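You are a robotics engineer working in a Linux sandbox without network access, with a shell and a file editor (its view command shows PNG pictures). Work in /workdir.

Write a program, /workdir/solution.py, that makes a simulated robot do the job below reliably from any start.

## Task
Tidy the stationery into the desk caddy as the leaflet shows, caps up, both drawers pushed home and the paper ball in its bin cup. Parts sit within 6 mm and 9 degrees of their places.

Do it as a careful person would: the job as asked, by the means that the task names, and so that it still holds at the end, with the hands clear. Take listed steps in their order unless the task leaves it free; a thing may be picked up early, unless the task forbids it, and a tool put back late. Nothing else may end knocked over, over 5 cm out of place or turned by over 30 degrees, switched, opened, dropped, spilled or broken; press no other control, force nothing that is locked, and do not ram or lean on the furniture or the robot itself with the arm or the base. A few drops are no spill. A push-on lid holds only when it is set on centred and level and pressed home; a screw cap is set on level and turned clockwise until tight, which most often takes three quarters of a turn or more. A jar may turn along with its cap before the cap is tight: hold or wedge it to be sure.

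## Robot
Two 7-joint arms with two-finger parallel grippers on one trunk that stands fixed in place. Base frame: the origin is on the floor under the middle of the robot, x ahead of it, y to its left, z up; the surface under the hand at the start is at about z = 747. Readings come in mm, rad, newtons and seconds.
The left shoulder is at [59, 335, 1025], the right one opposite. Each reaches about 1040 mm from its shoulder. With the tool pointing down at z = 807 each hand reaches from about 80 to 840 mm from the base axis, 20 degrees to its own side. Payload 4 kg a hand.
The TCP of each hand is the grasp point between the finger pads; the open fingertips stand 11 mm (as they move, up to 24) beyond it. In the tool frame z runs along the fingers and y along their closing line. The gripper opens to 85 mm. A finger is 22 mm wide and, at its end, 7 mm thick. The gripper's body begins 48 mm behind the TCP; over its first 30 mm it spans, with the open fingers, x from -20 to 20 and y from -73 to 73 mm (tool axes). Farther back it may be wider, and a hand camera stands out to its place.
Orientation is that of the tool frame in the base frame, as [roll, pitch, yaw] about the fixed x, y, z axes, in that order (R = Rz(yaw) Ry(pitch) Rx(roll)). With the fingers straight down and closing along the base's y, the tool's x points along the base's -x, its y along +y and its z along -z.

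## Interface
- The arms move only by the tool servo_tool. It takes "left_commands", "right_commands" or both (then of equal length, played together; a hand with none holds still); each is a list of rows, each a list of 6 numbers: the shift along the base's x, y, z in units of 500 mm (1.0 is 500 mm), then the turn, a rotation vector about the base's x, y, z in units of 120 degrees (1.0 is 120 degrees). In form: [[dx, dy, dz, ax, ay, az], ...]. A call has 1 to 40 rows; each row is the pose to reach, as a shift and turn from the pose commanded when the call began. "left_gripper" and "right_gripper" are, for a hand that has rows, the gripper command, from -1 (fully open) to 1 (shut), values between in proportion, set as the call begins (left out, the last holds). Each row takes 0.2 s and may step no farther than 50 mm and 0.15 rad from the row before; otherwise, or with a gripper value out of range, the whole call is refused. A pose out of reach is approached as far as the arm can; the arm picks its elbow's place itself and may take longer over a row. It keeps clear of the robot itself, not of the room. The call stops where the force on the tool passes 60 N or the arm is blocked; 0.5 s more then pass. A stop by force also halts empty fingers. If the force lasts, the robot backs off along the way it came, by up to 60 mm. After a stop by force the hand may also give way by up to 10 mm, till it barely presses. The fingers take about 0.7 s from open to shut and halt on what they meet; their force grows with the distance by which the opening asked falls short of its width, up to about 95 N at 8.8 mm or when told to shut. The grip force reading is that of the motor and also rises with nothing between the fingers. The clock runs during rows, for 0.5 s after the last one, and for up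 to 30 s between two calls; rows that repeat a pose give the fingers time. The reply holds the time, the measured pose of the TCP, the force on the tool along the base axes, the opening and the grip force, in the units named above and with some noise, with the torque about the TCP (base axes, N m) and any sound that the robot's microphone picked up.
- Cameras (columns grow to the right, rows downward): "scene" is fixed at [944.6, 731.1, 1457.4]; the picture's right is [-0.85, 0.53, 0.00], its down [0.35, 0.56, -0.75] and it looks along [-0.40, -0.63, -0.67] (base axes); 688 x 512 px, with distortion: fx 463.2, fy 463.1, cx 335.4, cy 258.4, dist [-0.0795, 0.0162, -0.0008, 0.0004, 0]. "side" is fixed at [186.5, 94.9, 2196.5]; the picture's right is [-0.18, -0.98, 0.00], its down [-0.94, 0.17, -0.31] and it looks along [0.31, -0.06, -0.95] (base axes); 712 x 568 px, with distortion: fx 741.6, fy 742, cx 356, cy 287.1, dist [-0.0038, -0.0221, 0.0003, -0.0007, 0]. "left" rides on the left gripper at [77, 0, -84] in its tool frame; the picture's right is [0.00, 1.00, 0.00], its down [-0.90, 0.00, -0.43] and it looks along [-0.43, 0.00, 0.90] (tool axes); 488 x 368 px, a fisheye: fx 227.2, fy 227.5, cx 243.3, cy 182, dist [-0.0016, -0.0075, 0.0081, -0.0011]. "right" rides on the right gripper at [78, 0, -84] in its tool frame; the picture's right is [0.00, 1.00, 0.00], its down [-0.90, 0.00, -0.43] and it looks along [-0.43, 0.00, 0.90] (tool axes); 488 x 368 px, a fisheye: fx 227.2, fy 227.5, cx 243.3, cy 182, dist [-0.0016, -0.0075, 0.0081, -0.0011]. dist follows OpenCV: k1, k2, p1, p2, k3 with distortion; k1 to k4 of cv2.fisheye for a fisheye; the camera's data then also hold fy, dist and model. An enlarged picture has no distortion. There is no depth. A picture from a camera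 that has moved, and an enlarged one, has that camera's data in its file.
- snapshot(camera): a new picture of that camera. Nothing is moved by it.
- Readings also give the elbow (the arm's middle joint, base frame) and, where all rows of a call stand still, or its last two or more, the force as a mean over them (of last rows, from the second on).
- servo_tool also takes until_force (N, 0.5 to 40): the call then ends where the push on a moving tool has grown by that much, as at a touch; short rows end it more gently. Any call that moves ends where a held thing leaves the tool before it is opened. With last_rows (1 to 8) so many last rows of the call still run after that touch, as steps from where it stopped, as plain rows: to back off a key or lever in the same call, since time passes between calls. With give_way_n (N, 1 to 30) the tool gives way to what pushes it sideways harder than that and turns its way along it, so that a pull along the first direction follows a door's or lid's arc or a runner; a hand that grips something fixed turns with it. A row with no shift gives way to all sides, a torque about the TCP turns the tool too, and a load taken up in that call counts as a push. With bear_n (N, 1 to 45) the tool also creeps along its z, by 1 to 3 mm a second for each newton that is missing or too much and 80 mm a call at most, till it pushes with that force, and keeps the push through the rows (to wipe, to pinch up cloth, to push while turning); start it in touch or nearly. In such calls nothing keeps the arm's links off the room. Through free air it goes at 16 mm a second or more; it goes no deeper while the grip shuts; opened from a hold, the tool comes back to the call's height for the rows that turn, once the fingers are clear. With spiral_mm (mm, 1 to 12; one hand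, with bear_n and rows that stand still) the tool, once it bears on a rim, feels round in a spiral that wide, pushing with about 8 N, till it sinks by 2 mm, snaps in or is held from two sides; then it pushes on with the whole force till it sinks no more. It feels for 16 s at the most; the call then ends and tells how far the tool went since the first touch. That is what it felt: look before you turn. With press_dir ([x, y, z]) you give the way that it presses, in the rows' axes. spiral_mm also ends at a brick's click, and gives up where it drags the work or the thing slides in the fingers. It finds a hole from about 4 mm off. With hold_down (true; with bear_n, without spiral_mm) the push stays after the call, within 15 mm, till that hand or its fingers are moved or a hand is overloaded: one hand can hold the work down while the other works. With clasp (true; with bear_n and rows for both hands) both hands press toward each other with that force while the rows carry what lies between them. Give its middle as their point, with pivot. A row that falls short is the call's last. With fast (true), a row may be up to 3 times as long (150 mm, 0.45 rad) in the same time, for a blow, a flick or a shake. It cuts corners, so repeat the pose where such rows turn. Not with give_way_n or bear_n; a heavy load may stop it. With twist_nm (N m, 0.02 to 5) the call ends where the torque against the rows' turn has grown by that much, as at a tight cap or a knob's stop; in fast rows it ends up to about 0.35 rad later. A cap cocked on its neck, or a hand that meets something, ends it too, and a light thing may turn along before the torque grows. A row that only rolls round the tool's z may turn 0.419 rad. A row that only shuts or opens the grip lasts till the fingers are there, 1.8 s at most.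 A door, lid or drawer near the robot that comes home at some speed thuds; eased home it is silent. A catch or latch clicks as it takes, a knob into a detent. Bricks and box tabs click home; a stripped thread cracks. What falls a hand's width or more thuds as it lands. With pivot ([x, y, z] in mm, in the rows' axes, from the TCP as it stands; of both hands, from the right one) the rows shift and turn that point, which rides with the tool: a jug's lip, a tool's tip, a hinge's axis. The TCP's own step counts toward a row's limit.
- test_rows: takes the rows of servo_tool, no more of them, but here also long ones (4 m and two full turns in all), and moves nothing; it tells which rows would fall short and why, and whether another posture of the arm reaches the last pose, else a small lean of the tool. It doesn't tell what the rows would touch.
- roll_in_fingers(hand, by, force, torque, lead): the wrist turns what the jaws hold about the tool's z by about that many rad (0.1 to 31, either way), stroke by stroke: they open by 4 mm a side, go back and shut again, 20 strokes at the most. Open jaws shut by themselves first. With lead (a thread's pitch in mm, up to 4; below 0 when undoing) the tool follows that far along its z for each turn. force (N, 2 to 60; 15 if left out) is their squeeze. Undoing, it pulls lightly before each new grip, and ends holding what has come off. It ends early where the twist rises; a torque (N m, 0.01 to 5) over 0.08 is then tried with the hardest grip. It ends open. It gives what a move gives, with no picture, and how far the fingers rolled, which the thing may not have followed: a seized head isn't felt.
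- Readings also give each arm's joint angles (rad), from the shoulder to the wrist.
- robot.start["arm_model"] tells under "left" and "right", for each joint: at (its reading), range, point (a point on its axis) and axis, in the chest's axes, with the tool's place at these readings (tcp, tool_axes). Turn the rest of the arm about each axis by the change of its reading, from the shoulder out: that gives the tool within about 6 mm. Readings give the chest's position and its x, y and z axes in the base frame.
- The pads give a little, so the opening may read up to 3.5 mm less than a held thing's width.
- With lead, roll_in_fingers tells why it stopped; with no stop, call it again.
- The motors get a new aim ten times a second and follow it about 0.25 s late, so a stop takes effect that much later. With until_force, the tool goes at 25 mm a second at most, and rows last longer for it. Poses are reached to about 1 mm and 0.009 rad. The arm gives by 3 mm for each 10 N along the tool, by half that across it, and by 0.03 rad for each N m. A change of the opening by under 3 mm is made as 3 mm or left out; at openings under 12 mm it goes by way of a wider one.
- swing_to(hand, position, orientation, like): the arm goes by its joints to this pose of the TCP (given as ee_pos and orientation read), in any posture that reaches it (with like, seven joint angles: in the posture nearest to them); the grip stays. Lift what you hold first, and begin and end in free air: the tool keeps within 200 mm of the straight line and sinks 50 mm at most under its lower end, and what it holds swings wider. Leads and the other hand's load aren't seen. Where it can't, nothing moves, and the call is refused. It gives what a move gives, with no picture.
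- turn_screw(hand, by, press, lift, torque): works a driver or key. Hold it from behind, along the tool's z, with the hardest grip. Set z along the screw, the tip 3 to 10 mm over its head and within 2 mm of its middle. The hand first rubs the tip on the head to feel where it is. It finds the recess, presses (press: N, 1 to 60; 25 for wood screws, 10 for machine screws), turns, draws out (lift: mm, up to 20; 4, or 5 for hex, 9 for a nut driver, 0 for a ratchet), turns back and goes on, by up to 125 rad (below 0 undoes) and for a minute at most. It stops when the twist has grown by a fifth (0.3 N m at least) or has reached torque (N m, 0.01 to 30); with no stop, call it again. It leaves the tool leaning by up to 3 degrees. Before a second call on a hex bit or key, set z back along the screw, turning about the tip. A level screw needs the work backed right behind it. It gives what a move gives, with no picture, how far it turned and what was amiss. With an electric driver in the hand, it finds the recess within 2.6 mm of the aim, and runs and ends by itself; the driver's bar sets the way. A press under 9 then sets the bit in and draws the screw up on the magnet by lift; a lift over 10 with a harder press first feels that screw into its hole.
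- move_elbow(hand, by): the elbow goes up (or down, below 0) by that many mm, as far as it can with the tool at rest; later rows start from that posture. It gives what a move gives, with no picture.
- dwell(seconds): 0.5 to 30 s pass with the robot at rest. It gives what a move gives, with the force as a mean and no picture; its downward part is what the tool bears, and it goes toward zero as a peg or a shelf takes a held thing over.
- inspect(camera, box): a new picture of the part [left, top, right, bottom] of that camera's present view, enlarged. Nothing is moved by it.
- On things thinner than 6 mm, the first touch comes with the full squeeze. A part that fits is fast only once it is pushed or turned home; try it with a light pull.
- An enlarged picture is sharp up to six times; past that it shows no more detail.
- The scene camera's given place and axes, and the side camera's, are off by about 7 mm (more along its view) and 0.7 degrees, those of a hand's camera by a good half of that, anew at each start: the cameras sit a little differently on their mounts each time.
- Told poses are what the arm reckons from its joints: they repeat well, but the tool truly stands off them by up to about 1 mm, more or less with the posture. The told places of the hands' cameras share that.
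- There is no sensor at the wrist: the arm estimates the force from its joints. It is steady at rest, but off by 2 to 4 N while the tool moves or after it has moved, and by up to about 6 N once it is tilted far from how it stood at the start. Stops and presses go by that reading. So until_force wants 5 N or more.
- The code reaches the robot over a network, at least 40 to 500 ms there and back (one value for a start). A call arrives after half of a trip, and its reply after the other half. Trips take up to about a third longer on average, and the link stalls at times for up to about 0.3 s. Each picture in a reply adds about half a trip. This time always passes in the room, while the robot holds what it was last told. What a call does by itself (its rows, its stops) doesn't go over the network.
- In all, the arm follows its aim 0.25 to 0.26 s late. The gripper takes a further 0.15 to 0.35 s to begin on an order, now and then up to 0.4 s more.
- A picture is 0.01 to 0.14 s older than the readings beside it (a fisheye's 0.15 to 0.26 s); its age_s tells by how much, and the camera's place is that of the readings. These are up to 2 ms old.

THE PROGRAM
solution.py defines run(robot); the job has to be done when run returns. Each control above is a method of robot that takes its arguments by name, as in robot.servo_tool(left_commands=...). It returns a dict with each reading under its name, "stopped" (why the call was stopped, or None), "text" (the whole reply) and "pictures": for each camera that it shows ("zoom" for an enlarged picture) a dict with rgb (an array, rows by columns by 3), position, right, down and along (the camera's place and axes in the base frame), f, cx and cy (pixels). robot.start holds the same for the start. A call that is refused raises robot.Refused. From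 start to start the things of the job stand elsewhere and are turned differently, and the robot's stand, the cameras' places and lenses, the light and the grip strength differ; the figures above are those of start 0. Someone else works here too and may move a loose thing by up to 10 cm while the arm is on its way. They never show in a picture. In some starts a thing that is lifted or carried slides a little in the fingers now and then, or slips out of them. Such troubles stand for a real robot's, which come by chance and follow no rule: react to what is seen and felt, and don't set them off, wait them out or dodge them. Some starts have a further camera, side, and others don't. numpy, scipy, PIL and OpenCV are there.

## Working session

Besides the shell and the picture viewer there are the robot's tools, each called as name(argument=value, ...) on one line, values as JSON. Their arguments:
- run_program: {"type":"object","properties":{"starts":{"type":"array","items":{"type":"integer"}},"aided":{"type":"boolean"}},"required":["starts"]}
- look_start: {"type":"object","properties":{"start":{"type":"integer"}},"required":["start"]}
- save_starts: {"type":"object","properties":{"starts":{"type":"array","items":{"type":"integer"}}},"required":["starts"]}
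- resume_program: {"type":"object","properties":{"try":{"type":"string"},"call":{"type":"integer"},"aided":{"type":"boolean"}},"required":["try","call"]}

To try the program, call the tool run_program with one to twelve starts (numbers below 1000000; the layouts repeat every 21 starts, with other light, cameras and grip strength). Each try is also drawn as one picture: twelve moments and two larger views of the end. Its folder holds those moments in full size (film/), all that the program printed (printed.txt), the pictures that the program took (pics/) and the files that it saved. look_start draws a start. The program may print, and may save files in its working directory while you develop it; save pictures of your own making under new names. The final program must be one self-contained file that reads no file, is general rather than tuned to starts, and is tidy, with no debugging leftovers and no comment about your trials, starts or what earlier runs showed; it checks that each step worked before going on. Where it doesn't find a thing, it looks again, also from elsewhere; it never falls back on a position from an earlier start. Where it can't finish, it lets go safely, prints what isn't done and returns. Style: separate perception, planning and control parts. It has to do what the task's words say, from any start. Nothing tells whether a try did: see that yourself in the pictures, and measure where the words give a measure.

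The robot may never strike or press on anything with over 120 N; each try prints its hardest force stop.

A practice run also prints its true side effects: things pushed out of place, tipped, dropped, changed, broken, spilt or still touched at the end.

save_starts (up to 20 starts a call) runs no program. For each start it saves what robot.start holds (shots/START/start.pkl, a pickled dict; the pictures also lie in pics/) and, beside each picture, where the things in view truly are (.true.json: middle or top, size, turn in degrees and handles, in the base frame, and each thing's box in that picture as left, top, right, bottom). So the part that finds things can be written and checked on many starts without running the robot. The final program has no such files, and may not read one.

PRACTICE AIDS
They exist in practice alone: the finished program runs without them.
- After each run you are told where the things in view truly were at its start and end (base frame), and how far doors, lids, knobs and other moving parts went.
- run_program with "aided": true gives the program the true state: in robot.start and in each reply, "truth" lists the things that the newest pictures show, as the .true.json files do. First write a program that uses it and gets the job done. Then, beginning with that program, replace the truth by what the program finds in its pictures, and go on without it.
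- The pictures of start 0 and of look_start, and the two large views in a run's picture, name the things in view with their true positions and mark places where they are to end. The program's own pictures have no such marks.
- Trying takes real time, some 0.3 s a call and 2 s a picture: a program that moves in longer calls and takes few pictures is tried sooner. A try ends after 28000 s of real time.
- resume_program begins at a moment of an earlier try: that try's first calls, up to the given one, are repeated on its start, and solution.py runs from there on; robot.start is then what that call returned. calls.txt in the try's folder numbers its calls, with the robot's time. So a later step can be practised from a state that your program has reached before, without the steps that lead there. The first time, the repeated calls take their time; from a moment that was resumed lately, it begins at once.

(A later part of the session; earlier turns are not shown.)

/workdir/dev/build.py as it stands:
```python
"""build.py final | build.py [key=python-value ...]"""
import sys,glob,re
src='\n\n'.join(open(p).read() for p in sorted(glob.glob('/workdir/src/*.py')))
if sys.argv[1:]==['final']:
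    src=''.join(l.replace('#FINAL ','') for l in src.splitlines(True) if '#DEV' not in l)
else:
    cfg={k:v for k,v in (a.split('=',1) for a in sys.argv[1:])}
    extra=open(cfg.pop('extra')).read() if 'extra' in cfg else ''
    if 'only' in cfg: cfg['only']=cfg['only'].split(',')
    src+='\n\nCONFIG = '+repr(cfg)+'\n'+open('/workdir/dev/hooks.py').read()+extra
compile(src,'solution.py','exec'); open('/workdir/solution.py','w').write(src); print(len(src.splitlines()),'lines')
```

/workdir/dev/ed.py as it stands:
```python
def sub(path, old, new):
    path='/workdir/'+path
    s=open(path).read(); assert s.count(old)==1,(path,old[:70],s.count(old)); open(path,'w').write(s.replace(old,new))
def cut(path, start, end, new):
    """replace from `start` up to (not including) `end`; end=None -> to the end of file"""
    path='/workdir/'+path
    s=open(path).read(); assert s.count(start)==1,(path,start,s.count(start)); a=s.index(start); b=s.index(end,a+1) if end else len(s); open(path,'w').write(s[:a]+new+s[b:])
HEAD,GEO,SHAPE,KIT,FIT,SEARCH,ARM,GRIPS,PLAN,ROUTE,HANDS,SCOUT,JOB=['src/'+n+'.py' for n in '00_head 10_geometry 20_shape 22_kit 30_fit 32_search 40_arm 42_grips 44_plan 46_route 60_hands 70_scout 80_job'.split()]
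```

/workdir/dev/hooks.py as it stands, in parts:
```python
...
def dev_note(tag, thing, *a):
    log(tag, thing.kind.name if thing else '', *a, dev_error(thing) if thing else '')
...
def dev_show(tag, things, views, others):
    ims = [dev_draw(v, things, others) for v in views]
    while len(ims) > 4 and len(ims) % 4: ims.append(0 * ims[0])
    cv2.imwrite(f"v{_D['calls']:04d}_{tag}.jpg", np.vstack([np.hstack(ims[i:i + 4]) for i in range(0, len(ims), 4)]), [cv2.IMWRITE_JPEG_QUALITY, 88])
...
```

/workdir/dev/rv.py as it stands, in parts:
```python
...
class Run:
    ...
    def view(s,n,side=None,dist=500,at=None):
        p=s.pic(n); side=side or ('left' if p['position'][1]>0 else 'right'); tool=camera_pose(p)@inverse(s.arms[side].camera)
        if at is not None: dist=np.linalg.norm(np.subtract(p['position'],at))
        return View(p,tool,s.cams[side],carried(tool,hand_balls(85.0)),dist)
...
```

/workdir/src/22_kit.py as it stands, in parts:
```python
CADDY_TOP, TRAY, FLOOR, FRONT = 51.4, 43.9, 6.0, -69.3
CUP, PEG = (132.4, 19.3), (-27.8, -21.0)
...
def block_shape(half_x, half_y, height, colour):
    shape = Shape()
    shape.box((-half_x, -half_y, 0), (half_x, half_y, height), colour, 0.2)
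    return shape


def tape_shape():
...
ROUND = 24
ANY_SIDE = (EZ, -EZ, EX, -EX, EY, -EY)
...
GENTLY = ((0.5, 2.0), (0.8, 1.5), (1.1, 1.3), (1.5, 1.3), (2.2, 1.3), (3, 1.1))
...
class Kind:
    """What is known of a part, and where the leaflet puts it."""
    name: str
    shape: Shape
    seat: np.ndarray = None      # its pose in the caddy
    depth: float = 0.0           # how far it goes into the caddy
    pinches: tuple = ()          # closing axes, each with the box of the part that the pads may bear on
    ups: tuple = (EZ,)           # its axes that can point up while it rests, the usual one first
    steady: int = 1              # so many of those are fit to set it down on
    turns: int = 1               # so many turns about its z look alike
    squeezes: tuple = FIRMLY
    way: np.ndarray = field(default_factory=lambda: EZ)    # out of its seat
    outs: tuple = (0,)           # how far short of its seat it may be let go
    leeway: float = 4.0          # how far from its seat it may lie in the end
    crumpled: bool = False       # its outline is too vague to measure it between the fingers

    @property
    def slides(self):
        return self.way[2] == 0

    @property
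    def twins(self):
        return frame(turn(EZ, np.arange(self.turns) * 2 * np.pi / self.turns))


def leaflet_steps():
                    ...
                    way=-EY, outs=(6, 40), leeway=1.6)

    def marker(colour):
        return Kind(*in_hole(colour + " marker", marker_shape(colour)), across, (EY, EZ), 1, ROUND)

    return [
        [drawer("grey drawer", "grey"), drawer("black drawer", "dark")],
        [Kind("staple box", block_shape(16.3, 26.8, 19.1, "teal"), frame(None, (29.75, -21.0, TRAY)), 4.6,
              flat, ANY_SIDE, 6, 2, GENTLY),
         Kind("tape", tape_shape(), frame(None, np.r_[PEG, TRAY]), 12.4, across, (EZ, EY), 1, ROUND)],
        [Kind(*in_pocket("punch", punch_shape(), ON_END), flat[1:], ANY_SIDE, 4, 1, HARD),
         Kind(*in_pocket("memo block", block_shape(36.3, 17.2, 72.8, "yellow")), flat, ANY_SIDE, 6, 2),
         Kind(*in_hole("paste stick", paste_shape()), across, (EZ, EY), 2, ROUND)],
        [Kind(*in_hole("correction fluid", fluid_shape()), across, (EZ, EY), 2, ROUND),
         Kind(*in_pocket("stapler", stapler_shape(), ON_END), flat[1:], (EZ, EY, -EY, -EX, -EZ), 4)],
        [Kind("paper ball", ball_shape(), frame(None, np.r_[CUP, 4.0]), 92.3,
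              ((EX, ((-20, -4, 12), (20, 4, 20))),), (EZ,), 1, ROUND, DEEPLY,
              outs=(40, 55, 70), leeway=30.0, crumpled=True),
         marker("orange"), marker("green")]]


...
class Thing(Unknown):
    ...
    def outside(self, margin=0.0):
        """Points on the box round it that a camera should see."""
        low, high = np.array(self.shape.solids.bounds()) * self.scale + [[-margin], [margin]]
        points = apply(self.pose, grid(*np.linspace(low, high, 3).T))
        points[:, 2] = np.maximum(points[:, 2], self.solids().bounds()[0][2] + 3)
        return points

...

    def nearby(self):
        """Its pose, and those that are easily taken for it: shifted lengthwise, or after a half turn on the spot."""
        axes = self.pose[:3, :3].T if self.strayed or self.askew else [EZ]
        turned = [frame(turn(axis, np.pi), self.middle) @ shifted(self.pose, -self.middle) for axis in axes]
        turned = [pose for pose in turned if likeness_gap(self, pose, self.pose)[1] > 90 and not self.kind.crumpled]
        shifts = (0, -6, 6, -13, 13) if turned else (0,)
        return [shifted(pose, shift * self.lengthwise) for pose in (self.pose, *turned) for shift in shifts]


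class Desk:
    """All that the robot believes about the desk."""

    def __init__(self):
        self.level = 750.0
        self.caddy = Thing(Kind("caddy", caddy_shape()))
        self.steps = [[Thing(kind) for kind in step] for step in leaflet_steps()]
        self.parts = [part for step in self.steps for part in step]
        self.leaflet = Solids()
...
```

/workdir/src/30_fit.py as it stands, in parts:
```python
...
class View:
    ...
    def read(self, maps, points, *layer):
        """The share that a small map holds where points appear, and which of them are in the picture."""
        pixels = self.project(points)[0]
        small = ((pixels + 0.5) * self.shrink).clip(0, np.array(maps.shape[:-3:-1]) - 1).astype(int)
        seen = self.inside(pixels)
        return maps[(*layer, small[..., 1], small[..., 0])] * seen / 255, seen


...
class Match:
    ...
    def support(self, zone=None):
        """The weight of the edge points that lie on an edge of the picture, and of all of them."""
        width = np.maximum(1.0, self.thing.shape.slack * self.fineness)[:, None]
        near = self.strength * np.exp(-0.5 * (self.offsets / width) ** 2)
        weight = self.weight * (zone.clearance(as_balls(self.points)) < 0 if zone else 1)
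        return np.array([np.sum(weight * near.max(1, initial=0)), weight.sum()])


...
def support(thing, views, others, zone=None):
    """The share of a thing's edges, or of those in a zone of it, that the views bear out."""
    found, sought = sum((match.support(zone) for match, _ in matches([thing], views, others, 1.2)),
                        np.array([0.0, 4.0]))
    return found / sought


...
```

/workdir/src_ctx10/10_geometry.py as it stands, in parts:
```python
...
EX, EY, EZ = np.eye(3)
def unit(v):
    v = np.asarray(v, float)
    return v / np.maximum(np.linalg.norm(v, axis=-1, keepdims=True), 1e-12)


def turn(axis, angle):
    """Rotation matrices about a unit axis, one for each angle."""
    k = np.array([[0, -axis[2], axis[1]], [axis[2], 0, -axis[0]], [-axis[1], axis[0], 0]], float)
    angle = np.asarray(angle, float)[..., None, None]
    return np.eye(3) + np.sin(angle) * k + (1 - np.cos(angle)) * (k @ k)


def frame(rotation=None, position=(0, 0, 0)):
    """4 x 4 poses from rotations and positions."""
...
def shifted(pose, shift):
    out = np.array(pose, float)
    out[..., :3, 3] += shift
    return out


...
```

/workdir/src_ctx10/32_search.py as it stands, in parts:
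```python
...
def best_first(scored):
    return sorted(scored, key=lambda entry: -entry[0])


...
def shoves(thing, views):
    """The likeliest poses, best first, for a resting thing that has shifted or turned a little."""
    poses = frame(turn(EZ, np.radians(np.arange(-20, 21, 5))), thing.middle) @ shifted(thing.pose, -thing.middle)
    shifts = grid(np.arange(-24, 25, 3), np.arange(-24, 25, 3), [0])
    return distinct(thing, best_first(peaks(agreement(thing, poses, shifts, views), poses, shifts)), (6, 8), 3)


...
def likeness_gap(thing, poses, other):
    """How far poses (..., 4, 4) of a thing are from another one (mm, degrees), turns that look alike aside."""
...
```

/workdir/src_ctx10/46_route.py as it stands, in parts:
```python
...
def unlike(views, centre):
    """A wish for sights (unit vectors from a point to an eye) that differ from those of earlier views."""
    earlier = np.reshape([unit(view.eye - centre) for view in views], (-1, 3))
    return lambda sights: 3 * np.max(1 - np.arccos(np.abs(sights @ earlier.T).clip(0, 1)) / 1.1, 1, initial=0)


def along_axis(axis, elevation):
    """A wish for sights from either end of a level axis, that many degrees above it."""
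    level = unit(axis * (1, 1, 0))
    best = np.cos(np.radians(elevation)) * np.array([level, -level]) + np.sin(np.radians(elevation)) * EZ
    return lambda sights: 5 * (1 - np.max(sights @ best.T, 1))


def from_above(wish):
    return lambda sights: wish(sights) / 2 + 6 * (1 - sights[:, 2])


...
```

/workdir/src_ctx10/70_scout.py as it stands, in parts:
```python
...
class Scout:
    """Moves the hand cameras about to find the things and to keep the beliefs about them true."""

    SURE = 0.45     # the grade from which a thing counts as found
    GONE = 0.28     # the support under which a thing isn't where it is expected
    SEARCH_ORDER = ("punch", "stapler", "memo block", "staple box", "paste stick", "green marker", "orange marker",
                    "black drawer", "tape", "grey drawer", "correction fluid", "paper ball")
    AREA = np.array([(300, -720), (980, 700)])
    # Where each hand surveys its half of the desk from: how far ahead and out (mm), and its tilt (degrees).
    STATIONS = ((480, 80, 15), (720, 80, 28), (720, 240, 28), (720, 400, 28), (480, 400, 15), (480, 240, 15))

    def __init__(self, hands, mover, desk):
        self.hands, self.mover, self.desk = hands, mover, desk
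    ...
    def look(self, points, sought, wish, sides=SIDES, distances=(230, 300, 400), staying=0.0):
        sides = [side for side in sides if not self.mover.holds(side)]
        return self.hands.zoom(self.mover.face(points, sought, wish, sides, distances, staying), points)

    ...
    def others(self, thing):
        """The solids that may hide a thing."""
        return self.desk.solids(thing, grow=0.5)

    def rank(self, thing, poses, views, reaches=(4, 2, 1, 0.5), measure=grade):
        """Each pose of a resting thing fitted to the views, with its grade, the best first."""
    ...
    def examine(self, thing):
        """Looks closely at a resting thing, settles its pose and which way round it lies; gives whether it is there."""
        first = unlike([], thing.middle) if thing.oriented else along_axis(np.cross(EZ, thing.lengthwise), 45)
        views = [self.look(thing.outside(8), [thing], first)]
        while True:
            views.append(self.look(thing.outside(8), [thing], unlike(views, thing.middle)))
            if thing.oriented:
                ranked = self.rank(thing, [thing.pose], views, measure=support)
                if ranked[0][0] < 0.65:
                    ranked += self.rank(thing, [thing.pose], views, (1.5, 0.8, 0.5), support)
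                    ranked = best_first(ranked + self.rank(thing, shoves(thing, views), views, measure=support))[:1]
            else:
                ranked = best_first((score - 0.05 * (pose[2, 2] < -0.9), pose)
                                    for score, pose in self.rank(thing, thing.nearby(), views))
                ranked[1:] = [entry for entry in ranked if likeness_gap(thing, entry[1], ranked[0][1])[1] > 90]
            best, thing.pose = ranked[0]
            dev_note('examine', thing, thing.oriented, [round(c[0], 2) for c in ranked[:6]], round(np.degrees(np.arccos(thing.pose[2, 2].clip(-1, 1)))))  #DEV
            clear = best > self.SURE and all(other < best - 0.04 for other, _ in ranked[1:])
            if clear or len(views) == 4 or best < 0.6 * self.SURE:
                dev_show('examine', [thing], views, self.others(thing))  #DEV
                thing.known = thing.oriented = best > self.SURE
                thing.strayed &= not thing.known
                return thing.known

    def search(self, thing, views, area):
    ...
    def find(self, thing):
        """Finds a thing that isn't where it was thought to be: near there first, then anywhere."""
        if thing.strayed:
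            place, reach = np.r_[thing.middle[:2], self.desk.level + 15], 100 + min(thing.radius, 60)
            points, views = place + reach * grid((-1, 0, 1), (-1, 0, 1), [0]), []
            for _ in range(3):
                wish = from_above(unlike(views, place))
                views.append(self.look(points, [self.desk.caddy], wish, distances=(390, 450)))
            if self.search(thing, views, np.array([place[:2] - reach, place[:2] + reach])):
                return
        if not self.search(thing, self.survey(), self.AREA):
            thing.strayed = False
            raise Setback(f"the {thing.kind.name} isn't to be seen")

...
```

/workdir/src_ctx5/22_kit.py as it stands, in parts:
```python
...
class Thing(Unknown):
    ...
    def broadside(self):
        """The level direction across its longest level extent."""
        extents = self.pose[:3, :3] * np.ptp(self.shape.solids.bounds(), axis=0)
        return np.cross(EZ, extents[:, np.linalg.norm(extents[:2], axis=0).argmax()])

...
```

```bash
cd /workdir && cat > /tmp/e3.py <<'EOF'
exec(open('/workdir/dev/ed.py').read())
sub(KIT,'''    crumpled: bool = False       # its outline is too vague to measure it between the fingers
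''','''    crumpled: bool = False       # its outline is too vague to measure it between the fingers
    reversible: bool = False     # it is the same upside down
''')
sub(KIT,'''              flat, ANY_SIDE, 6, 2, GENTLY),
         Kind("tape", tape_shape(), frame(None, np.r_[PEG, TRAY]), 12.4, across, (EZ, EY), 1, ROUND)],''','''              flat, ANY_SIDE, 6, 2, GENTLY, reversible=True),
         Kind("tape", tape_shape(), frame(None, np.r_[PEG, TRAY]), 12.4, across, (EZ, EY), 1, ROUND, reversible=True)],''')
sub(KIT,'''block_shape(36.3, 17.2, 72.8, "yellow")), flat, ANY_SIDE, 6, 2),''','''block_shape(36.3, 17.2, 72.8, "yellow")), flat, ANY_SIDE, 6, 2, reversible=True),''')
sub(KIT,'leeway=30.0, crumpled=True)','leeway=30.0, crumpled=True, reversible=True)')
s=open(KIT).read(); a=s.index('    def nearby(self):'); b=s.index('class Desk:')
open(KIT,'w').write(s[:a]+'''    def half_turns(self, axes=None):
        """Its other poses after a half turn on the spot, about each of its own axes or of the given ones."""
        axes = self.pose[:3, :3].T if axes is None else axes
        turned = [frame(turn(axis, np.pi), self.middle) @ shifted(self.pose, -self.middle) for axis in axes]
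        return [pose for pose in turned if likeness_gap(self, pose, self.pose)[1] > 90]

    def nearby(self):
        """Its pose, and those that are easily taken for it: shifted lengthwise, or after a half turn on the spot."""
        if self.kind.reversible:
            return [self.pose] if self.pose[2, 2] > -0.5 else self.half_turns()[:1]
        turned = self.half_turns(None if self.strayed or self.askew else [EZ])
        shifts = (0, -6, 6, -13, 13) if turned else (0,)
        return [shifted(pose, shift * self.lengthwise) for pose in (self.pose, *turned) for shift in shifts]


'''+s[b:])
sub(ROUTE,'''def from_above(wish):''','''def broadside(thing, views):
    """A wish for sights across a thing's length: after earlier views low ones, and from its other side."""
    earlier = np.reshape([unit(view.eye - thing.middle) for view in views], (-1, 3))
    across = along_axis(np.cross(EZ, thing.lengthwise), 20 if views else 45)
    return lambda sights: across(sights) + 2 * np.max(sights @ earlier.T, 1, initial=0) ** 2


def from_above(wish):''')
sub(SCOUT,'''        first = unlike([], thing.middle) if thing.oriented else along_axis(np.cross(EZ, thing.lengthwise), 45)
        views = [self.look(thing.outside(8), [thing], first)]
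        while True:
            views.append(self.look(thing.outside(8), [thing], unlike(views, thing.middle)))
            if thing.oriented:
                ranked = self.rank(thing, [thing.pose], views, measure=support)
                if ranked[0][0] < 0.65:
                    ranked += self.rank(thing, [thing.pose], views, (1.5, 0.8, 0.5), support)
                    ranked = best_first(ranked + self.rank(thing, shoves(thing, views), views, measure=support))[:1]
            else:
                ranked = best_first((score - 0.05 * (pose[2, 2] < -0.9), pose)
                                    for score, pose in self.rank(thing, thing.nearby(), views))
                ranked[1:] = [entry for entry in ranked if likeness_gap(thing, entry[1], ranked[0][1])[1] > 90]
            best, thing.pose = ranked[0]
            dev_note('examine', thing, thing.oriented, [round(c[0], 2) for c in ranked[:6]], round(np.degrees(np.arccos(thing.pose[2, 2].clip(-1, 1)))))  #DEV
            clear = best > self.SURE and all(other < best - 0.04 for other, _ in ranked[1:])
            if clear or len(views) == 4 or best < 0.6 * self.SURE:
                dev_show('examine', [thing], views, self.others(thing))  #DEV
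                thing.known = thing.oriented = best > self.SURE
                thing.strayed &= not thing.known
                return thing.known
''','''        wish = unlike([], thing.middle) if thing.oriented else broadside(thing, [])
        views = [self.look(thing.outside(8), [thing], wish)]
        while True:
            wish = unlike(views, thing.middle) if thing.oriented or len(views) == 1 else broadside(thing, views)
            views.append(self.look(thing.outside(8), [thing], wish, staying=0 if thing.oriented else 9))
            ranked = self.track(thing, views) if thing.oriented else self.rank(thing, thing.nearby(), views)
            best, thing.pose = ranked[0]
            rivals = [score for score, pose in ranked if likeness_gap(thing, pose, thing.pose)[1] > 90]
            dev_note('examine', thing, thing.oriented, [round(c, 2) for c in [best, *rivals[:5]]], round(np.degrees(np.arccos(thing.pose[2, 2].clip(-1, 1)))))  #DEV
            clear = best > max(self.SURE, max(rivals, default=0) + self.LEAD)
            if clear and thing.oriented and self.belied(thing, views):
                thing.oriented, thing.strayed = False, True
            elif clear or len(views) >= 4 or best < 0.6 * self.SURE:
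                dev_show('examine', [thing], views, self.others(thing))  #DEV
                thing.known = thing.oriented = best > self.SURE
                thing.strayed &= not thing.known
                return thing.known

    def track(self, thing, views):
        """A resting thing's pose fitted to the views, even if it has been shoved a little, with its support."""
        ranked = self.rank(thing, [thing.pose], views, measure=support)
        if ranked[0][0] < 0.65:
            ranked += self.rank(thing, [thing.pose], views, (1.5, 0.8, 0.5), support)
            ranked += self.rank(thing, shoves(thing, views), views, measure=support)
        return best_first(ranked)[:1]

    def belied(self, thing, views):
        """Whether the views show a part lying another way round than it is believed to."""
        if thing.kind.reversible or thing is self.desk.caddy:
            return False
        believed, rival = (self.rank(thing, poses, views)[0][0] for poses in ([thing.pose], thing.half_turns()))
        dev_note('belied', None, thing.kind.name, round(believed, 2), round(rival, 2))  #DEV
        return rival > max(believed + self.LEAD, self.SURE)
''')
sub(SCOUT,'''    GONE = 0.28 ''','''    LEAD = 0.07     # by so much of a grade a pose is clearly better than another
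    GONE = 0.28 ''')
sub(SCOUT,'''wish, distances=(390, 450)))''','''wish, distances=(390, 450), staying=9 * len(views)))''')
EOF
python3 /tmp/e3.py; grep -n "nearby\|crumpled" src/*.py | cut -c1-140; sed -n 1,330p src/44_plan.py
```

```text
src/22_kit.py:209:    crumpled: bool = False       # its outline is too vague to measure it between the fingers
src/22_kit.py:256:              outs=(40, 55, 70), leeway=30.0, crumpled=True, reversible=True),
src/22_kit.py:336:    def nearby(self):
src/32_search.py:85:    count = 1 if thing.kind.crumpled else 150 if thing.kind.turns == ROUND else 1200
src/70_scout.py:135:            ranked = self.track(thing, views) if thing.oriented else self.rank(thing, thing.nearby(), views)
src/70_scout.py:253:            if not part.kind.crumpled:
src/70_scout.py:264:            if score > 0.6 or thing.kind.crumpled:
@dataclass
class Stop:
    """A pose at which a part is taken up or let go, with the offsets by which it leaves there."""
    pose: np.ndarray
    cost: float = 0.0
    out: float = None     # in the caddy: how far short of its seat
    lane: np.ndarray = None


@dataclass
class Reach:
    """One hand at one stop."""
    stop: Stop
    side: str
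    tool: np.ndarray
    width: float


@dataclass
class Hold:
    """A part in a hand, with its pose in the tool's frame."""
    side: str
    part: Thing
    inside: np.ndarray
    width: float


class Planner:
    """Finds how to get a part to a goal, by way of the desk where one grip can't do it."""

    REGRIP = 2.5

    def __init__(self, arms, desk):
        self.arms, self.desk = arms, desk
        self._grips = {}

    def grips(self, part):
        if part not in self._grips:
            self._grips[part] = all_grips(part)
        return self._grips[part]

    def seats(self, part):
        """The stops in the caddy. A drawer may be let go part way in, the ball above the cup's floor."""
        return [Stop(self.desk.seat(part, out), 0.01 * out, out) for out in part.kind.outs]

    def spots(self, part, shunned, count=12):
        """Free places on the desk that both hands reach well, spread apart and away from the shunned solids."""
        desk = self.desk
        hull = cv2.convexHull(desk.ground.astype(np.float32))
        points = grid(np.arange(360, 760, 20), np.arange(-540, 541, 20), [desk.level + 15])
        points = points[[cv2.pointPolygonTest(hull, tuple(point[:2]), True) > -30 for point in points]]
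        room, apart = (solids.clearance(as_balls(points, part.radius), most)
                       for solids, most in ((desk.obstacles(part), 90), (shunned, 120)))
        costs = 0.008 * (90 - room) + 0.02 * (120 - apart) + 0.001 * np.linalg.norm(points[:, :2] - (500, 0), axis=1)
        chosen = []
        for i in np.argsort(costs):
            spread = all(np.linalg.norm(points[i] - points[j]) > 75 for j in chosen)
            if min(room[i], apart[i]) > 4 and len(chosen) < count and spread:
                chosen.append(i)
        return points[chosen] - 15 * EZ, costs[chosen]

    def rests(self, part, shunned=Solids()):
        """The stops at which a part may be set down on the desk."""
        kind, stops = part.kind, []
        spots, costs = self.spots(part, shunned)
        level = kind.slides and part.pose[2, 2] > 0.9
        for rank, up in enumerate(kind.ups[:1 if level else kind.steady]):
            count = 12 // min(kind.turns, 12) if abs(up[2]) else 12
            for pose in part.resting(up, np.arange(count) * np.pi / 6):
                stops += [Stop(shifted(pose, spot), cost + 0.3 * (rank > 0)) for spot, cost in zip(spots, costs)]
        return stops

    def lane(self, part, stop, ignored=()):
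        """The offsets along which a part leaves a stop for free air; None if something stands in that way."""
        desk, corners = self.desk, [np.zeros(3)]
        if stop.out is not None:
            corners.append(desk.way(part) * (part.kind.depth * part.scale - stop.out + 14))
        around, skin = desk.obstacles(part, *ignored), part.skin(stop.pose)
        for rise in range(0 if corners[-1][2] else 45, 150, 15):
            top = corners[-1] + rise * EZ
            if around.clearance(skin + np.r_[top, 0]).min() > 10:
                break
        lane = np.array(corners + [top])
        if stop.out is not None:
            swept = skin + as_balls(along(lane, 12))[:, None]
            seated = [other for other in desk.parts if other.seated]
            if desk.solids(part, desk.caddy, *seated, *ignored).clearance(swept).min() < 5:
                return None
        return lane

    def rate(self, arm, tools, widths, lane, solids, opening=2 * GAP, floors=0.8):
        """Postures at the lane's end and their costs, for a hand that works at each of the tool poses."""
        joints = np.zeros((len(tools), 2 * len(arm.SWIVELS), 7))
        costs = np.full(joints.shape[:2], np.inf)
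        back = -tools[:, None, :3, 2] * np.linspace(0, BACK_OFF, 4)[:, None] * (opening > 0)
        offsets = np.broadcast_to(along(lane, 18), (len(tools),) + along(lane, 18).shape)
        room, alive = np.full(len(tools), 8.0), np.arange(len(tools))
        for extra, shifts in ((opening, back[:, :1]), (opening, back[:, 1:]), (0, offsets)):
            balls = (carried(tools[alive], hand_balls(widths[alive] + extra))[:, None]
                     + as_balls(shifts[alive])[:, :, None])
            floor = np.min(balls[..., 2] - balls[..., 3], (1, 2), initial=np.inf) - self.desk.level
            room[alive] = np.minimum(room[alive], solids.clearance(balls, 8).min((1, 2), initial=8))
            alive = alive[(room[alive] > 0.8) & (floor > np.broadcast_to(floors, len(tools))[alive])]
        if len(alive):
            poses = [shifted(tools[alive], shift) for shift in (back[alive, -1], *lane)]
            found, strains = (np.array(column) for column in zip(*map(arm.postures, poses)))
            strain = strains.max(0) + 0.3 * np.ptp(found, axis=0).max(-1) ** 2
            strain[np.ptp(found, axis=0).max(-1) > 1.1] = np.inf
            strain[solids.clearance(arm.link_balls(found[1])[1], 15).min(-1) < 12] = np.inf
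            joints[alive], costs[alive] = found[-1], strain + 1.5 * (1 - room[alive, None] / 8) ** 2
        return joints, costs

    def guess(self, part, grips, stops):
        """A lower bound on the cost of each twin of each grip of each hand at each stop."""
        held = part.kind.twins[:, None] @ grips.tools
        low = carried(held, hand_balls(grips.widths)[:, LOWEST] + grips.floors[:, None, None] * (0, 0, 0, 1))
        bounds = np.full((len(stops), len(self.arms)) + held.shape[:2], np.inf, np.float32)
        for bound, stop in zip(bounds, stops):
            down = held[..., :3, 2] @ -stop.pose[2, :3]
            fit_ = down > -0.1
            fit_[fit_] = np.min(low[fit_] @ np.r_[stop.pose[2, :3], -1], -1) + stop.pose[2, 3] > self.desk.level
            tools = stop.pose @ held[fit_]
            for row, arm in zip(bound, self.arms.values()):
                span = np.linalg.norm(arm.wrist(tools) - arm.shoulder, axis=-1)
                row[fit_] = np.where(span < arm.reach, 0.8 * (1 - down[fit_]) + (span / arm.reach) ** 12, np.inf)
            yield bound

    def push(self, drawer, stroke, ignored=()):
        """The cost, the side and the pose of the tool with shut fingers that best push a drawer home over a stroke."""
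        desk = self.desk
        tools, way = desk.seat(drawer) @ pushes(drawer), desk.way(drawer)
        heights = tools[:, 2, 3] + fingertip(0) * tools[:, 2, 2] - desk.level
        lane = np.array([np.zeros(3), stroke * way, stroke * way + 50 * EZ])
        costs = [self.rate(arm, tools, np.zeros(len(tools)), lane, desk.obstacles(drawer, *ignored), 0)[1].min(-1)
                 + 1.5 * np.abs(0.3 + tools[:, :3, 2] @ way) + 0.03 * heights for arm in self.arms.values()]
        hand, best = np.unravel_index(np.argmin(costs), np.shape(costs))
        return np.min(costs), list(self.arms)[hand], tools[best]

    def effort(self, part, ignored=()):
        """What it would cost to get a part into its seat if the ignored parts weren't there."""
        reaches, cost = self.plan(part, self.seats(part), ignored=ignored)
        if reaches and part.kind.slides:
            cost += self.push(part, reaches[-1].stop.out + 12, ignored)[0]
        return cost

    def blockers(self, part):
        """The fewest loose parts that have to go before a part can get to its seat; None if that doesn't help."""
        if np.isfinite(self.effort(part)):
            return []
        mouth = self.desk.seat(part, 100)[:3, 3]
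        going = sorted((other for other in self.desk.loose() if other is not part),
                       key=lambda other: -min(np.linalg.norm(other.middle - site) for site in (mouth, part.middle)))
        cost = self.effort(part, going)
        if not np.isfinite(cost):
            return None
        for other in list(going):
            fewer = [each for each in going if each is not other]
            if self.effort(part, fewer) <= cost + self.REGRIP + 1:
                going = fewer
        return going[::-1]

    def awkwardness(self, poses):
        """By how many mm the work at the caddy would be too far off, or too near the leaflet, at each of the poses."""
        desk = self.desk
        points = apply(poses, np.r_[grid((-75, 75), (-45, 45), [50]), grid((-30, 30), [FRONT - 90], [20])])
        shoulders = np.array([arm.shoulder for arm in self.arms.values()])
        spans = np.linalg.norm(points[:, :, None, :2] - shoulders[:, :2], axis=-1)
        room = (desk.leaflet + desk.unseen).clearance(as_balls(points), 130)
        return np.max([spans.min(-1) - 800, spans.max(-1) - 960, 125 - room], (0, 2))

    def haul(self, part):
        """The poses through which to drag the caddy to a handy place clear of a part, by a short and free way."""
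        desk, caddy = self.desk, self.desk.caddy
        cup = apply(caddy.pose, [np.r_[CUP, 0] * caddy.scale])[0]
        moves = grid(np.arange(-240, 81, 20), np.arange(-200, 201, 20), [0], np.radians(np.arange(-90, 91, 10)))
        moves = moves[:, None] * np.linspace(0, 1, 7)[:, None]
        paths = frame(turn(EZ, moves[..., 3]), cup + moves[..., :3]) @ shifted(caddy.pose, -cup)
        costs = np.linalg.norm(apply(paths[:, -1], [caddy.shape.centre])[:, 0] - caddy.middle, axis=1) / 50
        costs += 2 * np.abs(moves[:, -1, 3]) + self.awkwardness(paths[:, -1]).clip(0) / 8
        if part.solids().bounds()[0][2] < desk.level + 3:
            costs += (60 - self.berth(part, paths[:, -1])) / 12
        best = np.argsort(costs)[:120]
        swept = [self.swept(path)[0] for path in paths[best]]
        costs = costs[best] + [1.5 * len(parts) + 3 * (part in parts) for parts in swept]
        return paths[best[costs.argmin()]]

    def berth(self, part, poses):
        """How far the caddy would stay from a part at each of the poses, up to 60 mm."""
        caddy = self.desk.caddy
        return caddy.solids().clearance(part.skin(caddy.pose @ inverse(poses) @ part.pose), 60).min(-1)

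    def swept(self, path):
        """The loose parts that lie in the room that the caddy needs along a path, and that room."""
        desk, footprint = self.desk, self.desk.footprint(path[-1])

        def in_the_way(part):
            berths = self.berth(part, path)
            return berths.min() < min(berths[0] - 0.5, 8) or footprint.clearance(part.skin(part.pose)).min() < 8

        solids = sum((desk.caddy.shape.solids.placed(pose, desk.caddy.scale) for pose in path[1:]), footprint)
        return list(filter(in_the_way, desk.loose())), solids

    def handle(self, path):
        """The side, and the tool's pose in the caddy's frame, that best drag the caddy along a path."""
        desk, grips = self.desk, cup_grips(self.desk.caddy)
        riding, widths = [part for part in desk.parts if part.seated], np.full(len(grips), CUP_WALL)
        lane, costs = np.array([np.zeros(3), 10 * EZ]), []
        for arm in self.arms.values():
            rated = [self.rate(arm, path[0] @ grips, widths, lane, desk.obstacles(desk.caddy))]
            rated += [self.rate(arm, pose @ grips, widths, lane, desk.obstacles(desk.caddy, *riding))
                      for pose in path[3::3]]
            joints, strains = (np.array(column) for column in zip(*rated))
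            costs.append(np.min(strains.max(0) + 0.3 * np.ptp(joints, axis=0).max(-1) ** 2, -1) + grips[:, 2, 2])
        if not np.isfinite(np.min(costs)):
            raise Setback("no hand can drag the caddy")
        hand, best = np.unravel_index(np.argmin(costs), np.shape(costs))
        return list(self.arms)[hand], grips[best]

    def plan(self, part, goals, hold=None, ignored=()):
        """The reaches, in turn taking up and letting go, that bring the part to one of the goals, and their cost."""
        if not goals:
            return None, np.inf
        grips, solids = self.grips(part), self.desk.obstacles(part, *ignored)
        if hold:
            grips = grips + Grips(inverse(hold.inside)[None], [hold.width], [0.0], [-2.0])
        search = Regrips(self, part, grips, solids, ignored)
        start = None if hold else search.add([Stop(part.pose)])[0]
        first = np.full((len(self.arms), len(grips.costs)), np.inf if hold else 0.0)
        if hold:
            first[list(self.arms).index(hold.side), -1] = 0
        ends = search.add(goals)
        reaches, cost = search.best(start, first.ravel(), [], ends)
        if cost > self.REGRIP + 3:
            between = search.add(self.rests(part))
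            reaches, cost = search.best(start, first.ravel(), between, ends)
        return reaches, cost


def along(corners, step):
    """Points at most a step apart on the lines through the corners."""
    pieces = [np.linspace(a, b, int(np.linalg.norm(b - a) / step) + 2)[1:] for a, b in zip(corners, corners[1:])]
    return np.concatenate([corners[:1], *pieces])


class Regrips:
    """A cheapest-way search over stops and holds (a hand with a grip) that checks only what it comes to use."""

    def __init__(self, planner, part, grips, solids, ignored):
        self.planner, self.part, self.grips, self.solids, self.ignored = planner, part, grips, solids, ignored
        self.stops = []
        self.costs = np.zeros((0, len(planner.arms) * len(grips.costs)), np.float32)
        self.twins = np.zeros(self.costs.shape, np.int8)     # the best twin, or -1 while unchecked
        self.hold_costs = np.tile(grips.costs, len(planner.arms)).astype(np.float32)
        self.bounds = []

    def add(self, stops):
        costs = [bound.min(1).ravel() for bound in self.planner.guess(self.part, self.grips, stops)]
        self.costs = np.r_[self.costs, np.reshape(costs, (-1, self.costs.shape[1]))]
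        self.twins = np.r_[self.twins, np.full((len(stops), self.costs.shape[1]), -1, np.int8)]
        self.stops += stops
        return list(range(len(self.stops) - len(stops), len(self.stops)))

    def check(self, index, holds):
        """Replaces the guessed costs of some holds at a stop by the true ones."""
        stop, count = self.stops[index], len(self.grips.costs)
        if stop.lane is None:
            stop.lane = self.planner.lane(self.part, stop, self.ignored)
        if stop.lane is None:
            self.costs[index], self.twins[index] = np.inf, 0
            return
        bounds = next(self.planner.guess(self.part, self.grips, [stop]))
        for hand, arm in enumerate(self.planner.arms.values()):
            grips = holds[holds // count == hand] % count
            costs = bounds[hand][:, grips]
            twin, column = np.nonzero(np.isfinite(costs))
            tools = stop.pose @ self.part.kind.twins[twin] @ self.grips.tools[grips[column]]
            costs[twin, column] += self.planner.rate(arm, tools, self.grips.widths[grips[column]], stop.lane,
                                                     self.solids, floors=self.grips.floors[grips[column]])[1].min(-1)
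            self.costs[index, hand * count + grips] = costs.min(0)
            self.twins[index, hand * count + grips] = costs.argmin(0)

    def cheapest(self, start, first, between, ends):
        """The cheapest chain as things are known: its links (stop, hold, cost of each hold there) and its cost."""
        fixed = np.array([stop.cost for stop in self.stops], np.float32)[:, None]
        so_far = [(first if start is None else self.costs[start]) + self.hold_costs]
        arrivals, middle = [], self.costs[between]
        for _ in range(3 if between else 0):
            arrivals.append((so_far[-1] + middle).min(1, keepdims=True) + fixed[between] + self.planner.REGRIP)
            so_far.append((arrivals[-1] + middle).min(0) + self.hold_costs)
        totals = np.array(so_far)[:, None] + (self.costs[ends] + fixed[ends])
        layer, end, hold = np.unravel_index(totals.argmin(), totals.shape)
        links = [(ends[end], hold, totals[layer, end])]
        for layer in range(layer, 0, -1):
            row = np.argmin(arrivals[layer - 1][:, 0] + middle[:, hold])
            links.append((between[row], hold, links[-1][2] - so_far[layer] + middle[row] + self.hold_costs))
            hold = np.argmin(so_far[layer - 1] + middle[row])
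            links.append((between[row], hold, so_far[layer - 1] + middle[row]))
        if start is not None:
            links.append((start, hold, links[-1][2]))
        return links[::-1], totals.min()

    def best(self, start, first, between, ends):
        for _ in range(400):
            with np.errstate(invalid="ignore"):
                links, cost = self.cheapest(start, first, between, ends)
            unchecked = [link for link in links if self.twins[link[:2]] < 0]
            if not np.isfinite(cost):
                break
            if not unchecked:
                return [self.reach(index, hold) for index, hold, _ in links], float(cost)
            outer = [link for link in unchecked if link[0] not in between]
            for index, hold, merits in outer or unchecked:
                open_ = np.flatnonzero((self.twins[index] < 0) & np.isfinite(merits))
                batch = (300 if outer else 60) // int(np.sqrt(self.part.kind.turns))
                self.check(index, np.union1d(open_[np.argsort(merits[open_])[:batch]], [hold]))
        return None, np.inf

    def reach(self, index, hold):
        hand, grip = divmod(hold, len(self.grips.costs))
        stop = self.stops[index]
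        tool = stop.pose @ self.part.kind.twins[self.twins[index, hold]] @ self.grips.tools[grip]
        return Reach(stop, list(self.planner.arms)[hand], tool, self.grips.widths[grip])
```

```bash
cd /workdir && sed -i "s/^    ups = .*/    ups = {'staple box': [-EZ], 'memo block': [EX, -EX, -EZ], 'punch': [-EZ, -EZ, EY, -EY], 'stapler': [-EZ, -EZ, EY, -EY], 'paste stick': [EY, EY, -EZ]}.get(name)/" dev/x_flat.py && python3 dev/build.py "only=staple box,punch,memo block,paste stick,stapler" extra=dev/x_flat.py save=1 && python3 -c "import ast;ast.parse(open('solution.py').read())" && grep -n "^CONFIG" solution.py; cat dev/keep.sh
```

```text
3031 lines
2919:CONFIG = {'only': ['staple box', 'punch', 'memo block', 'paste stick', 'stapler'], 'save': '1'}
# keep.sh NNN : keep a run's pictures (they get pruned) and print the log digest
cd /workdir/runs; for d in $1_*; do [ -d ../keep/$d ] || cp -r $d ../keep/$d; echo "== $d"; grep -E 'DROP|SETBACK|REFUSED|JAM|NOT HOME|HAUL|END|blocker|Trace|Error|PRINT (Not|All|Giv)|SOUND' $d/log.txt | sed 's/ dyaw.*//' | cut -c1-150 | head -${2:-22}; done
```

run_program(starts=[126,127,128,129,131], aided=true)

```text
start 126: the program ran to its end; ended at 1857 s after 1017 calls; force stops 0; side effects: none; picture: runs/044_start126/film.png
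truly, at the start (base frame, mm): desk caddy middle [715.0, -39.0, 794.0], turned -82.0 degrees; pocket punch middle [471.0, 182.0, 764.0], turned -16.0 degrees; pocket stapler middle [440.0, 316.0, 761.0], turned 23.0 degrees; memo block middle [831.0, 6.0, 782.0], turned -30.0 degrees; paste stick middle [737.0, -209.0, 793.0], turned -130.0 degrees; correction fluid middle [587.0, 103.0, 782.0], turned -170.0 degrees; board marker middle [554.0, -330.0, 756.0], turned -68.0 degrees; board marker middle [591.0, -395.0, 756.0], turned 109.0 degrees; sticky tape middle [514.0, 67.0, 755.0], turned 173.0 degrees; staple box middle [640.0, 423.0, 757.0], turned -152.0 degrees; clip drawer middle [684.0, 238.0, 764.0], turned 42.0 degrees; clip drawer middle [519.0, -55.0, 764.0], turned -141.0 degrees; paper ball middle [671.0, -244.0, 763.0], turned -83.0 degrees
truly, at the end (base frame, mm): desk caddy middle [715.0, -39.0, 794.0], turned -82.0 degrees; pocket punch middle [747.0, 62.0, 801.0], turned 143.0 degrees; pocket stapler middle [708.0, 73.0, 798.0], turned 143.0 degrees; memo block middle [756.0, -6.0, 788.0], turned 143.0 degrees; paste stick middle [764.0, -59.0, 798.0], turned 124.0 degrees; correction fluid middle [587.0, 103.0, 782.0], turned -170.0 degrees; board marker middle [554.0, -330.0, 756.0], turned -68.0 degrees; board marker middle [591.0, -395.0, 756.0], turned 109.0 degrees; sticky tape middle [514.0, 67.0, 755.0], turned 173.0 degrees; staple box middle [692.0, -30.0, 799.0], turned 98.0 degrees; clip drawer middle [684.0, 238.0, 764.0], turned 42.0 degrees; clip drawer middle [519.0, -55.0, 764.0], turned -141.0 degrees; paper ball middle [671.0, -244.0, 763.0], turned -83.0 degrees
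truly, parts that move: end desk cable flap turns from 0 (shut) to 95 (open) degrees: 9.4 at the start, 9.4 to 9.4 on the way, 9.4 at the end

start 127: the program ran to its end; ended at 1811 s after 924 calls; force stops 0; side effects: none; picture: runs/044_start127/film.png
truly, at the start (base frame, mm): desk caddy middle [663.0, -70.0, 806.0], turned -89.0 degrees; pocket punch middle [674.0, 168.0, 774.0], turned 106.0 degrees; pocket stapler middle [562.0, 412.0, 771.0], turned -72.0 degrees; memo block middle [726.0, -388.0, 794.0], turned -2.0 degrees; paste stick middle [470.0, -203.0, 805.0], turned -156.0 degrees; correction fluid middle [577.0, 238.0, 793.0], turned 6.0 degrees; board marker middle [626.0, -331.0, 766.0], turned -93.0 degrees; board marker middle [607.0, -429.0, 766.0], turned 90.0 degrees; sticky tape middle [547.0, 122.0, 764.0], turned 3.0 degrees; staple box middle [751.0, 308.0, 766.0], turned 38.0 degrees; clip drawer middle [400.0, 43.0, 774.0], turned -179.0 degrees; clip drawer middle [793.0, -85.0, 774.0], turned 1.0 degrees; paper ball middle [559.0, -262.0, 773.0], turned -76.0 degrees
truly, at the end (base frame, mm): desk caddy middle [663.0, -70.0, 806.0], turned -89.0 degrees; pocket punch middle [708.0, 32.0, 814.0], turned 154.0 degrees; pocket stapler middle [668.0, 48.0, 811.0], turned 154.0 degrees; memo block middle [710.0, -40.0, 800.0], turned 154.0 degrees; paste stick middle [711.0, -100.0, 811.0], turned 142.0 degrees; correction fluid middle [577.0, 238.0, 793.0], turned 6.0 degrees; board marker middle [626.0, -331.0, 766.0], turned -93.0 degrees; board marker middle [607.0, -429.0, 766.0], turned 90.0 degrees; sticky tape middle [547.0, 122.0, 764.0], turned 3.0 degrees; staple box middle [641.0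, -58.0, 812.0], turned 91.0 degrees; clip drawer middle [400.0, 43.0, 774.0], turned -179.0 degrees; clip drawer middle [793.0, -85.0, 774.0], turned 1.0 degrees; paper ball middle [559.0, -262.0, 773.0], turned -76.0 degrees
truly, parts that move: end desk cable flap turns from 0 (shut) to 95 (open) degrees: -0 at the start, -0 to -0 on the way, -0 at the end

start 128: the program ran to its end; ended at 1504 s after 903 calls; force stops 0; side effects: none; picture: runs/044_start128/film.png
truly, at the start (base frame, mm): desk caddy middle [753.0, -181.0, 795.0], turned -103.0 degrees; pocket punch middle [628.0, 209.0, 764.0], turned -156.0 degrees; pocket stapler middle [584.0, 365.0, 761.0], turned 3.0 degrees; memo block middle [716.0, -446.0, 783.0], turned 165.0 degrees; paste stick middle [672.0, -510.0, 794.0], turned 72.0 degrees; correction fluid middle [643.0, -81.0, 783.0], turned 139.0 degrees; board marker middle [480.0, -284.0, 756.0], turned -121.0 degrees; board marker middle [458.0, -448.0, 756.0], turned 67.0 degrees; sticky tape middle [821.0, 99.0, 754.0], turned 161.0 degrees; staple box middle [778.0, 325.0, 756.0], turned 155.0 degrees; clip drawer middle [513.0, 71.0, 764.0], turned -11.0 degrees; clip drawer middle [478.0, -146.0, 764.0], turned -89.0 degrees; paper ball middle [653.0, -360.0, 763.0], turned -135.0 degrees
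truly, at the end (base frame, mm): desk caddy middle [753.0, -181.0, 795.0], turned -103.0 degrees; pocket punch middle [821.0, -94.0, 803.0], turned 136.0 degrees; pocket stapler middle [787.0, -69.0, 800.0], turned 136.0 degrees; memo block middle [806.0, -164.0, 789.0], turned -102.0 degrees; paste stick middle [793.0, -220.0, 800.0], turned -180.0 degrees; correction fluid middle [643.0, -81.0, 783.0], turned 139.0 degrees; board marker middle [480.0, -284.0, 756.0], turned -121.0 degrees; board marker middle [458.0, -448.0, 756.0], turned 67.0 degrees; sticky tape middle [821.0, 99.0, 754.0], turned 161.0 degrees; staple box middle [735.0, -165.0, 801.0], turned -102.0 degrees; clip drawer middle [513.0, 71.0, 764.0], turned -11.0 degrees; clip drawer middle [478.0, -146.0, 764.0], turned -89.0 degrees; paper ball middle [653.0, -360.0, 763.0], turned -135.0 degrees
truly, parts that move: end desk cable flap turns from 0 (shut) to 95 (open) degrees: 11.8 at the start, 11.8 to 11.8 on the way, 11.8 at the end

start 129: the program ran to its end; ended at 1505 s after 900 calls; force stops 0; side effects: none; picture: runs/044_start129/film.png
truly, at the start (base frame, mm): desk caddy middle [705.0, -52.0, 791.0], turned -98.0 degrees; pocket punch middle [717.0, 239.0, 759.0], turned 12.0 degrees; pocket stapler middle [646.0, 425.0, 756.0], turned 158.0 degrees; memo block middle [717.0, -343.0, 779.0], turned -114.0 degrees; paste stick middle [762.0, -264.0, 790.0], turned 64.0 degrees; correction fluid middle [872.0, -24.0, 778.0], turned -55.0 degrees; board marker middle [560.0, -331.0, 751.0], turned -95.0 degrees; board marker middle [621.0, -423.0, 751.0], turned 68.0 degrees; sticky tape middle [598.0, 153.0, 749.0], turned 65.0 degrees; staple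 box middle [526.0, 417.0, 751.0], turned 10.0 degrees; clip drawer middle [517.0, 17.0, 759.0], turned -19.0 degrees; clip drawer middle [530.0, -143.0, 759.0], turned -106.0 degrees; paper ball middle [521.0, -237.0, 758.0], turned -131.0 degrees
truly, at the end (base frame, mm): desk caddy middle [705.0, -52.0, 791.0], turned -98.0 degrees; pocket punch middle [768.0, 42.0, 798.0], turned 147.0 degrees; pocket stapler middle [731.0, 64.0, 795.0], turned 147.0 degrees; memo block middle [758.0, -31.0, 785.0], turned -98.0 degrees; paste stick middle [749.0, -87.0, 795.0], turned 71.0 degrees; correction fluid middle [872.0, -24.0, 778.0], turned -55.0 degrees; board marker middle [560.0, -331.0, 751.0], turned -95.0 degrees; board marker middle [621.0, -423.0, 751.0], turned 68.0 degrees; sticky tape middle [598.0, 153.0, 749.0], turned 65.0 degrees; staple box middle [686.0, -37.0, 796.0], turned 82.0 degrees; clip drawer middle [517.0, 17.0, 759.0], turned -19.0 degrees; clip drawer middle [530.0, -143.0, 759.0], turned -106.0 degrees; paper ball middle [521.0, -237.0, 758.0], turned -131.0 degrees
truly, parts that move: end desk cable flap turns from 0 (shut) to 95 (open) degrees: 9.5 at the start, 9.5 to 9.5 on the way, 9.5 at the end

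start 131: the program ran to its end; ended at 1794 s after 1001 calls; force stops 0; side effects: none; picture: runs/044_start131/film.png
truly, at the start (base frame, mm): desk caddy middle [717.0, -253.0, 803.0], turned 7.0 degrees; pocket punch middle [532.0, 215.0, 771.0], turned 115.0 degrees; pocket stapler middle [768.0, 295.0, 768.0], turned -160.0 degrees; memo block middle [776.0, -593.0, 791.0], turned -44.0 degrees; paste stick middle [707.0, -399.0, 801.0], turned -91.0 degrees; correction fluid middle [798.0, -40.0, 790.0], turned 67.0 degrees; board marker middle [454.0, -406.0, 763.0], turned -121.0 degrees; board marker middle [527.0, -570.0, 763.0], turned 79.0 degrees; sticky tape middle [621.0, 82.0, 761.0], turned 14.0 degrees; staple box middle [667.0, 159.0, 763.0], turned -158.0 degrees; clip drawer middle [678.0, -59.0, 771.0], turned 48.0 degrees; clip drawer middle [522.0, -57.0, 771.0], turned -11.0 degrees; paper ball middle [655.0, -394.0, 770.0], turned -103.0 degrees
truly, at the end (base frame, mm): desk caddy middle [717.0, -253.0, 803.0], turned 7.0 degrees; pocket punch middle [611.0, -218.0, 810.0], turned -95.0 degrees; pocket stapler middle [600.0, -259.0, 807.0], turned -95.0 degrees; memo block middle [683.0, -209.0, 796.0], turned -95.0 degrees; paste stick middle [740.0, -203.0, 807.0], turned -110.0 degrees; correction fluid middle [798.0, -40.0, 790.0], turned 67.0 degrees; board marker middle [454.0, -406.0, 763.0], turned -121.0 degrees; board marker middle [527.0, -570.0, 763.0], turned 79.0 degrees; sticky tape middle [621.0, 82.0, 761.0], turned 14.0 degrees; staple box middle [707.0, -277.0, 808.0], turned 7.0 degrees; clip drawer middle [678.0, -59.0, 771.0], turned 48.0 degrees; clip drawer middle [522.0, -57.0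, 771.0], turned -11.0 degrees; paper ball middle [655.0, -394.0, 770.0], turned -103.0 degrees
truly, parts that move: end desk cable flap turns from 0 (shut) to 95 (open) degrees: -0 at the start, -0 to -0 on the way, -0 at the end
```

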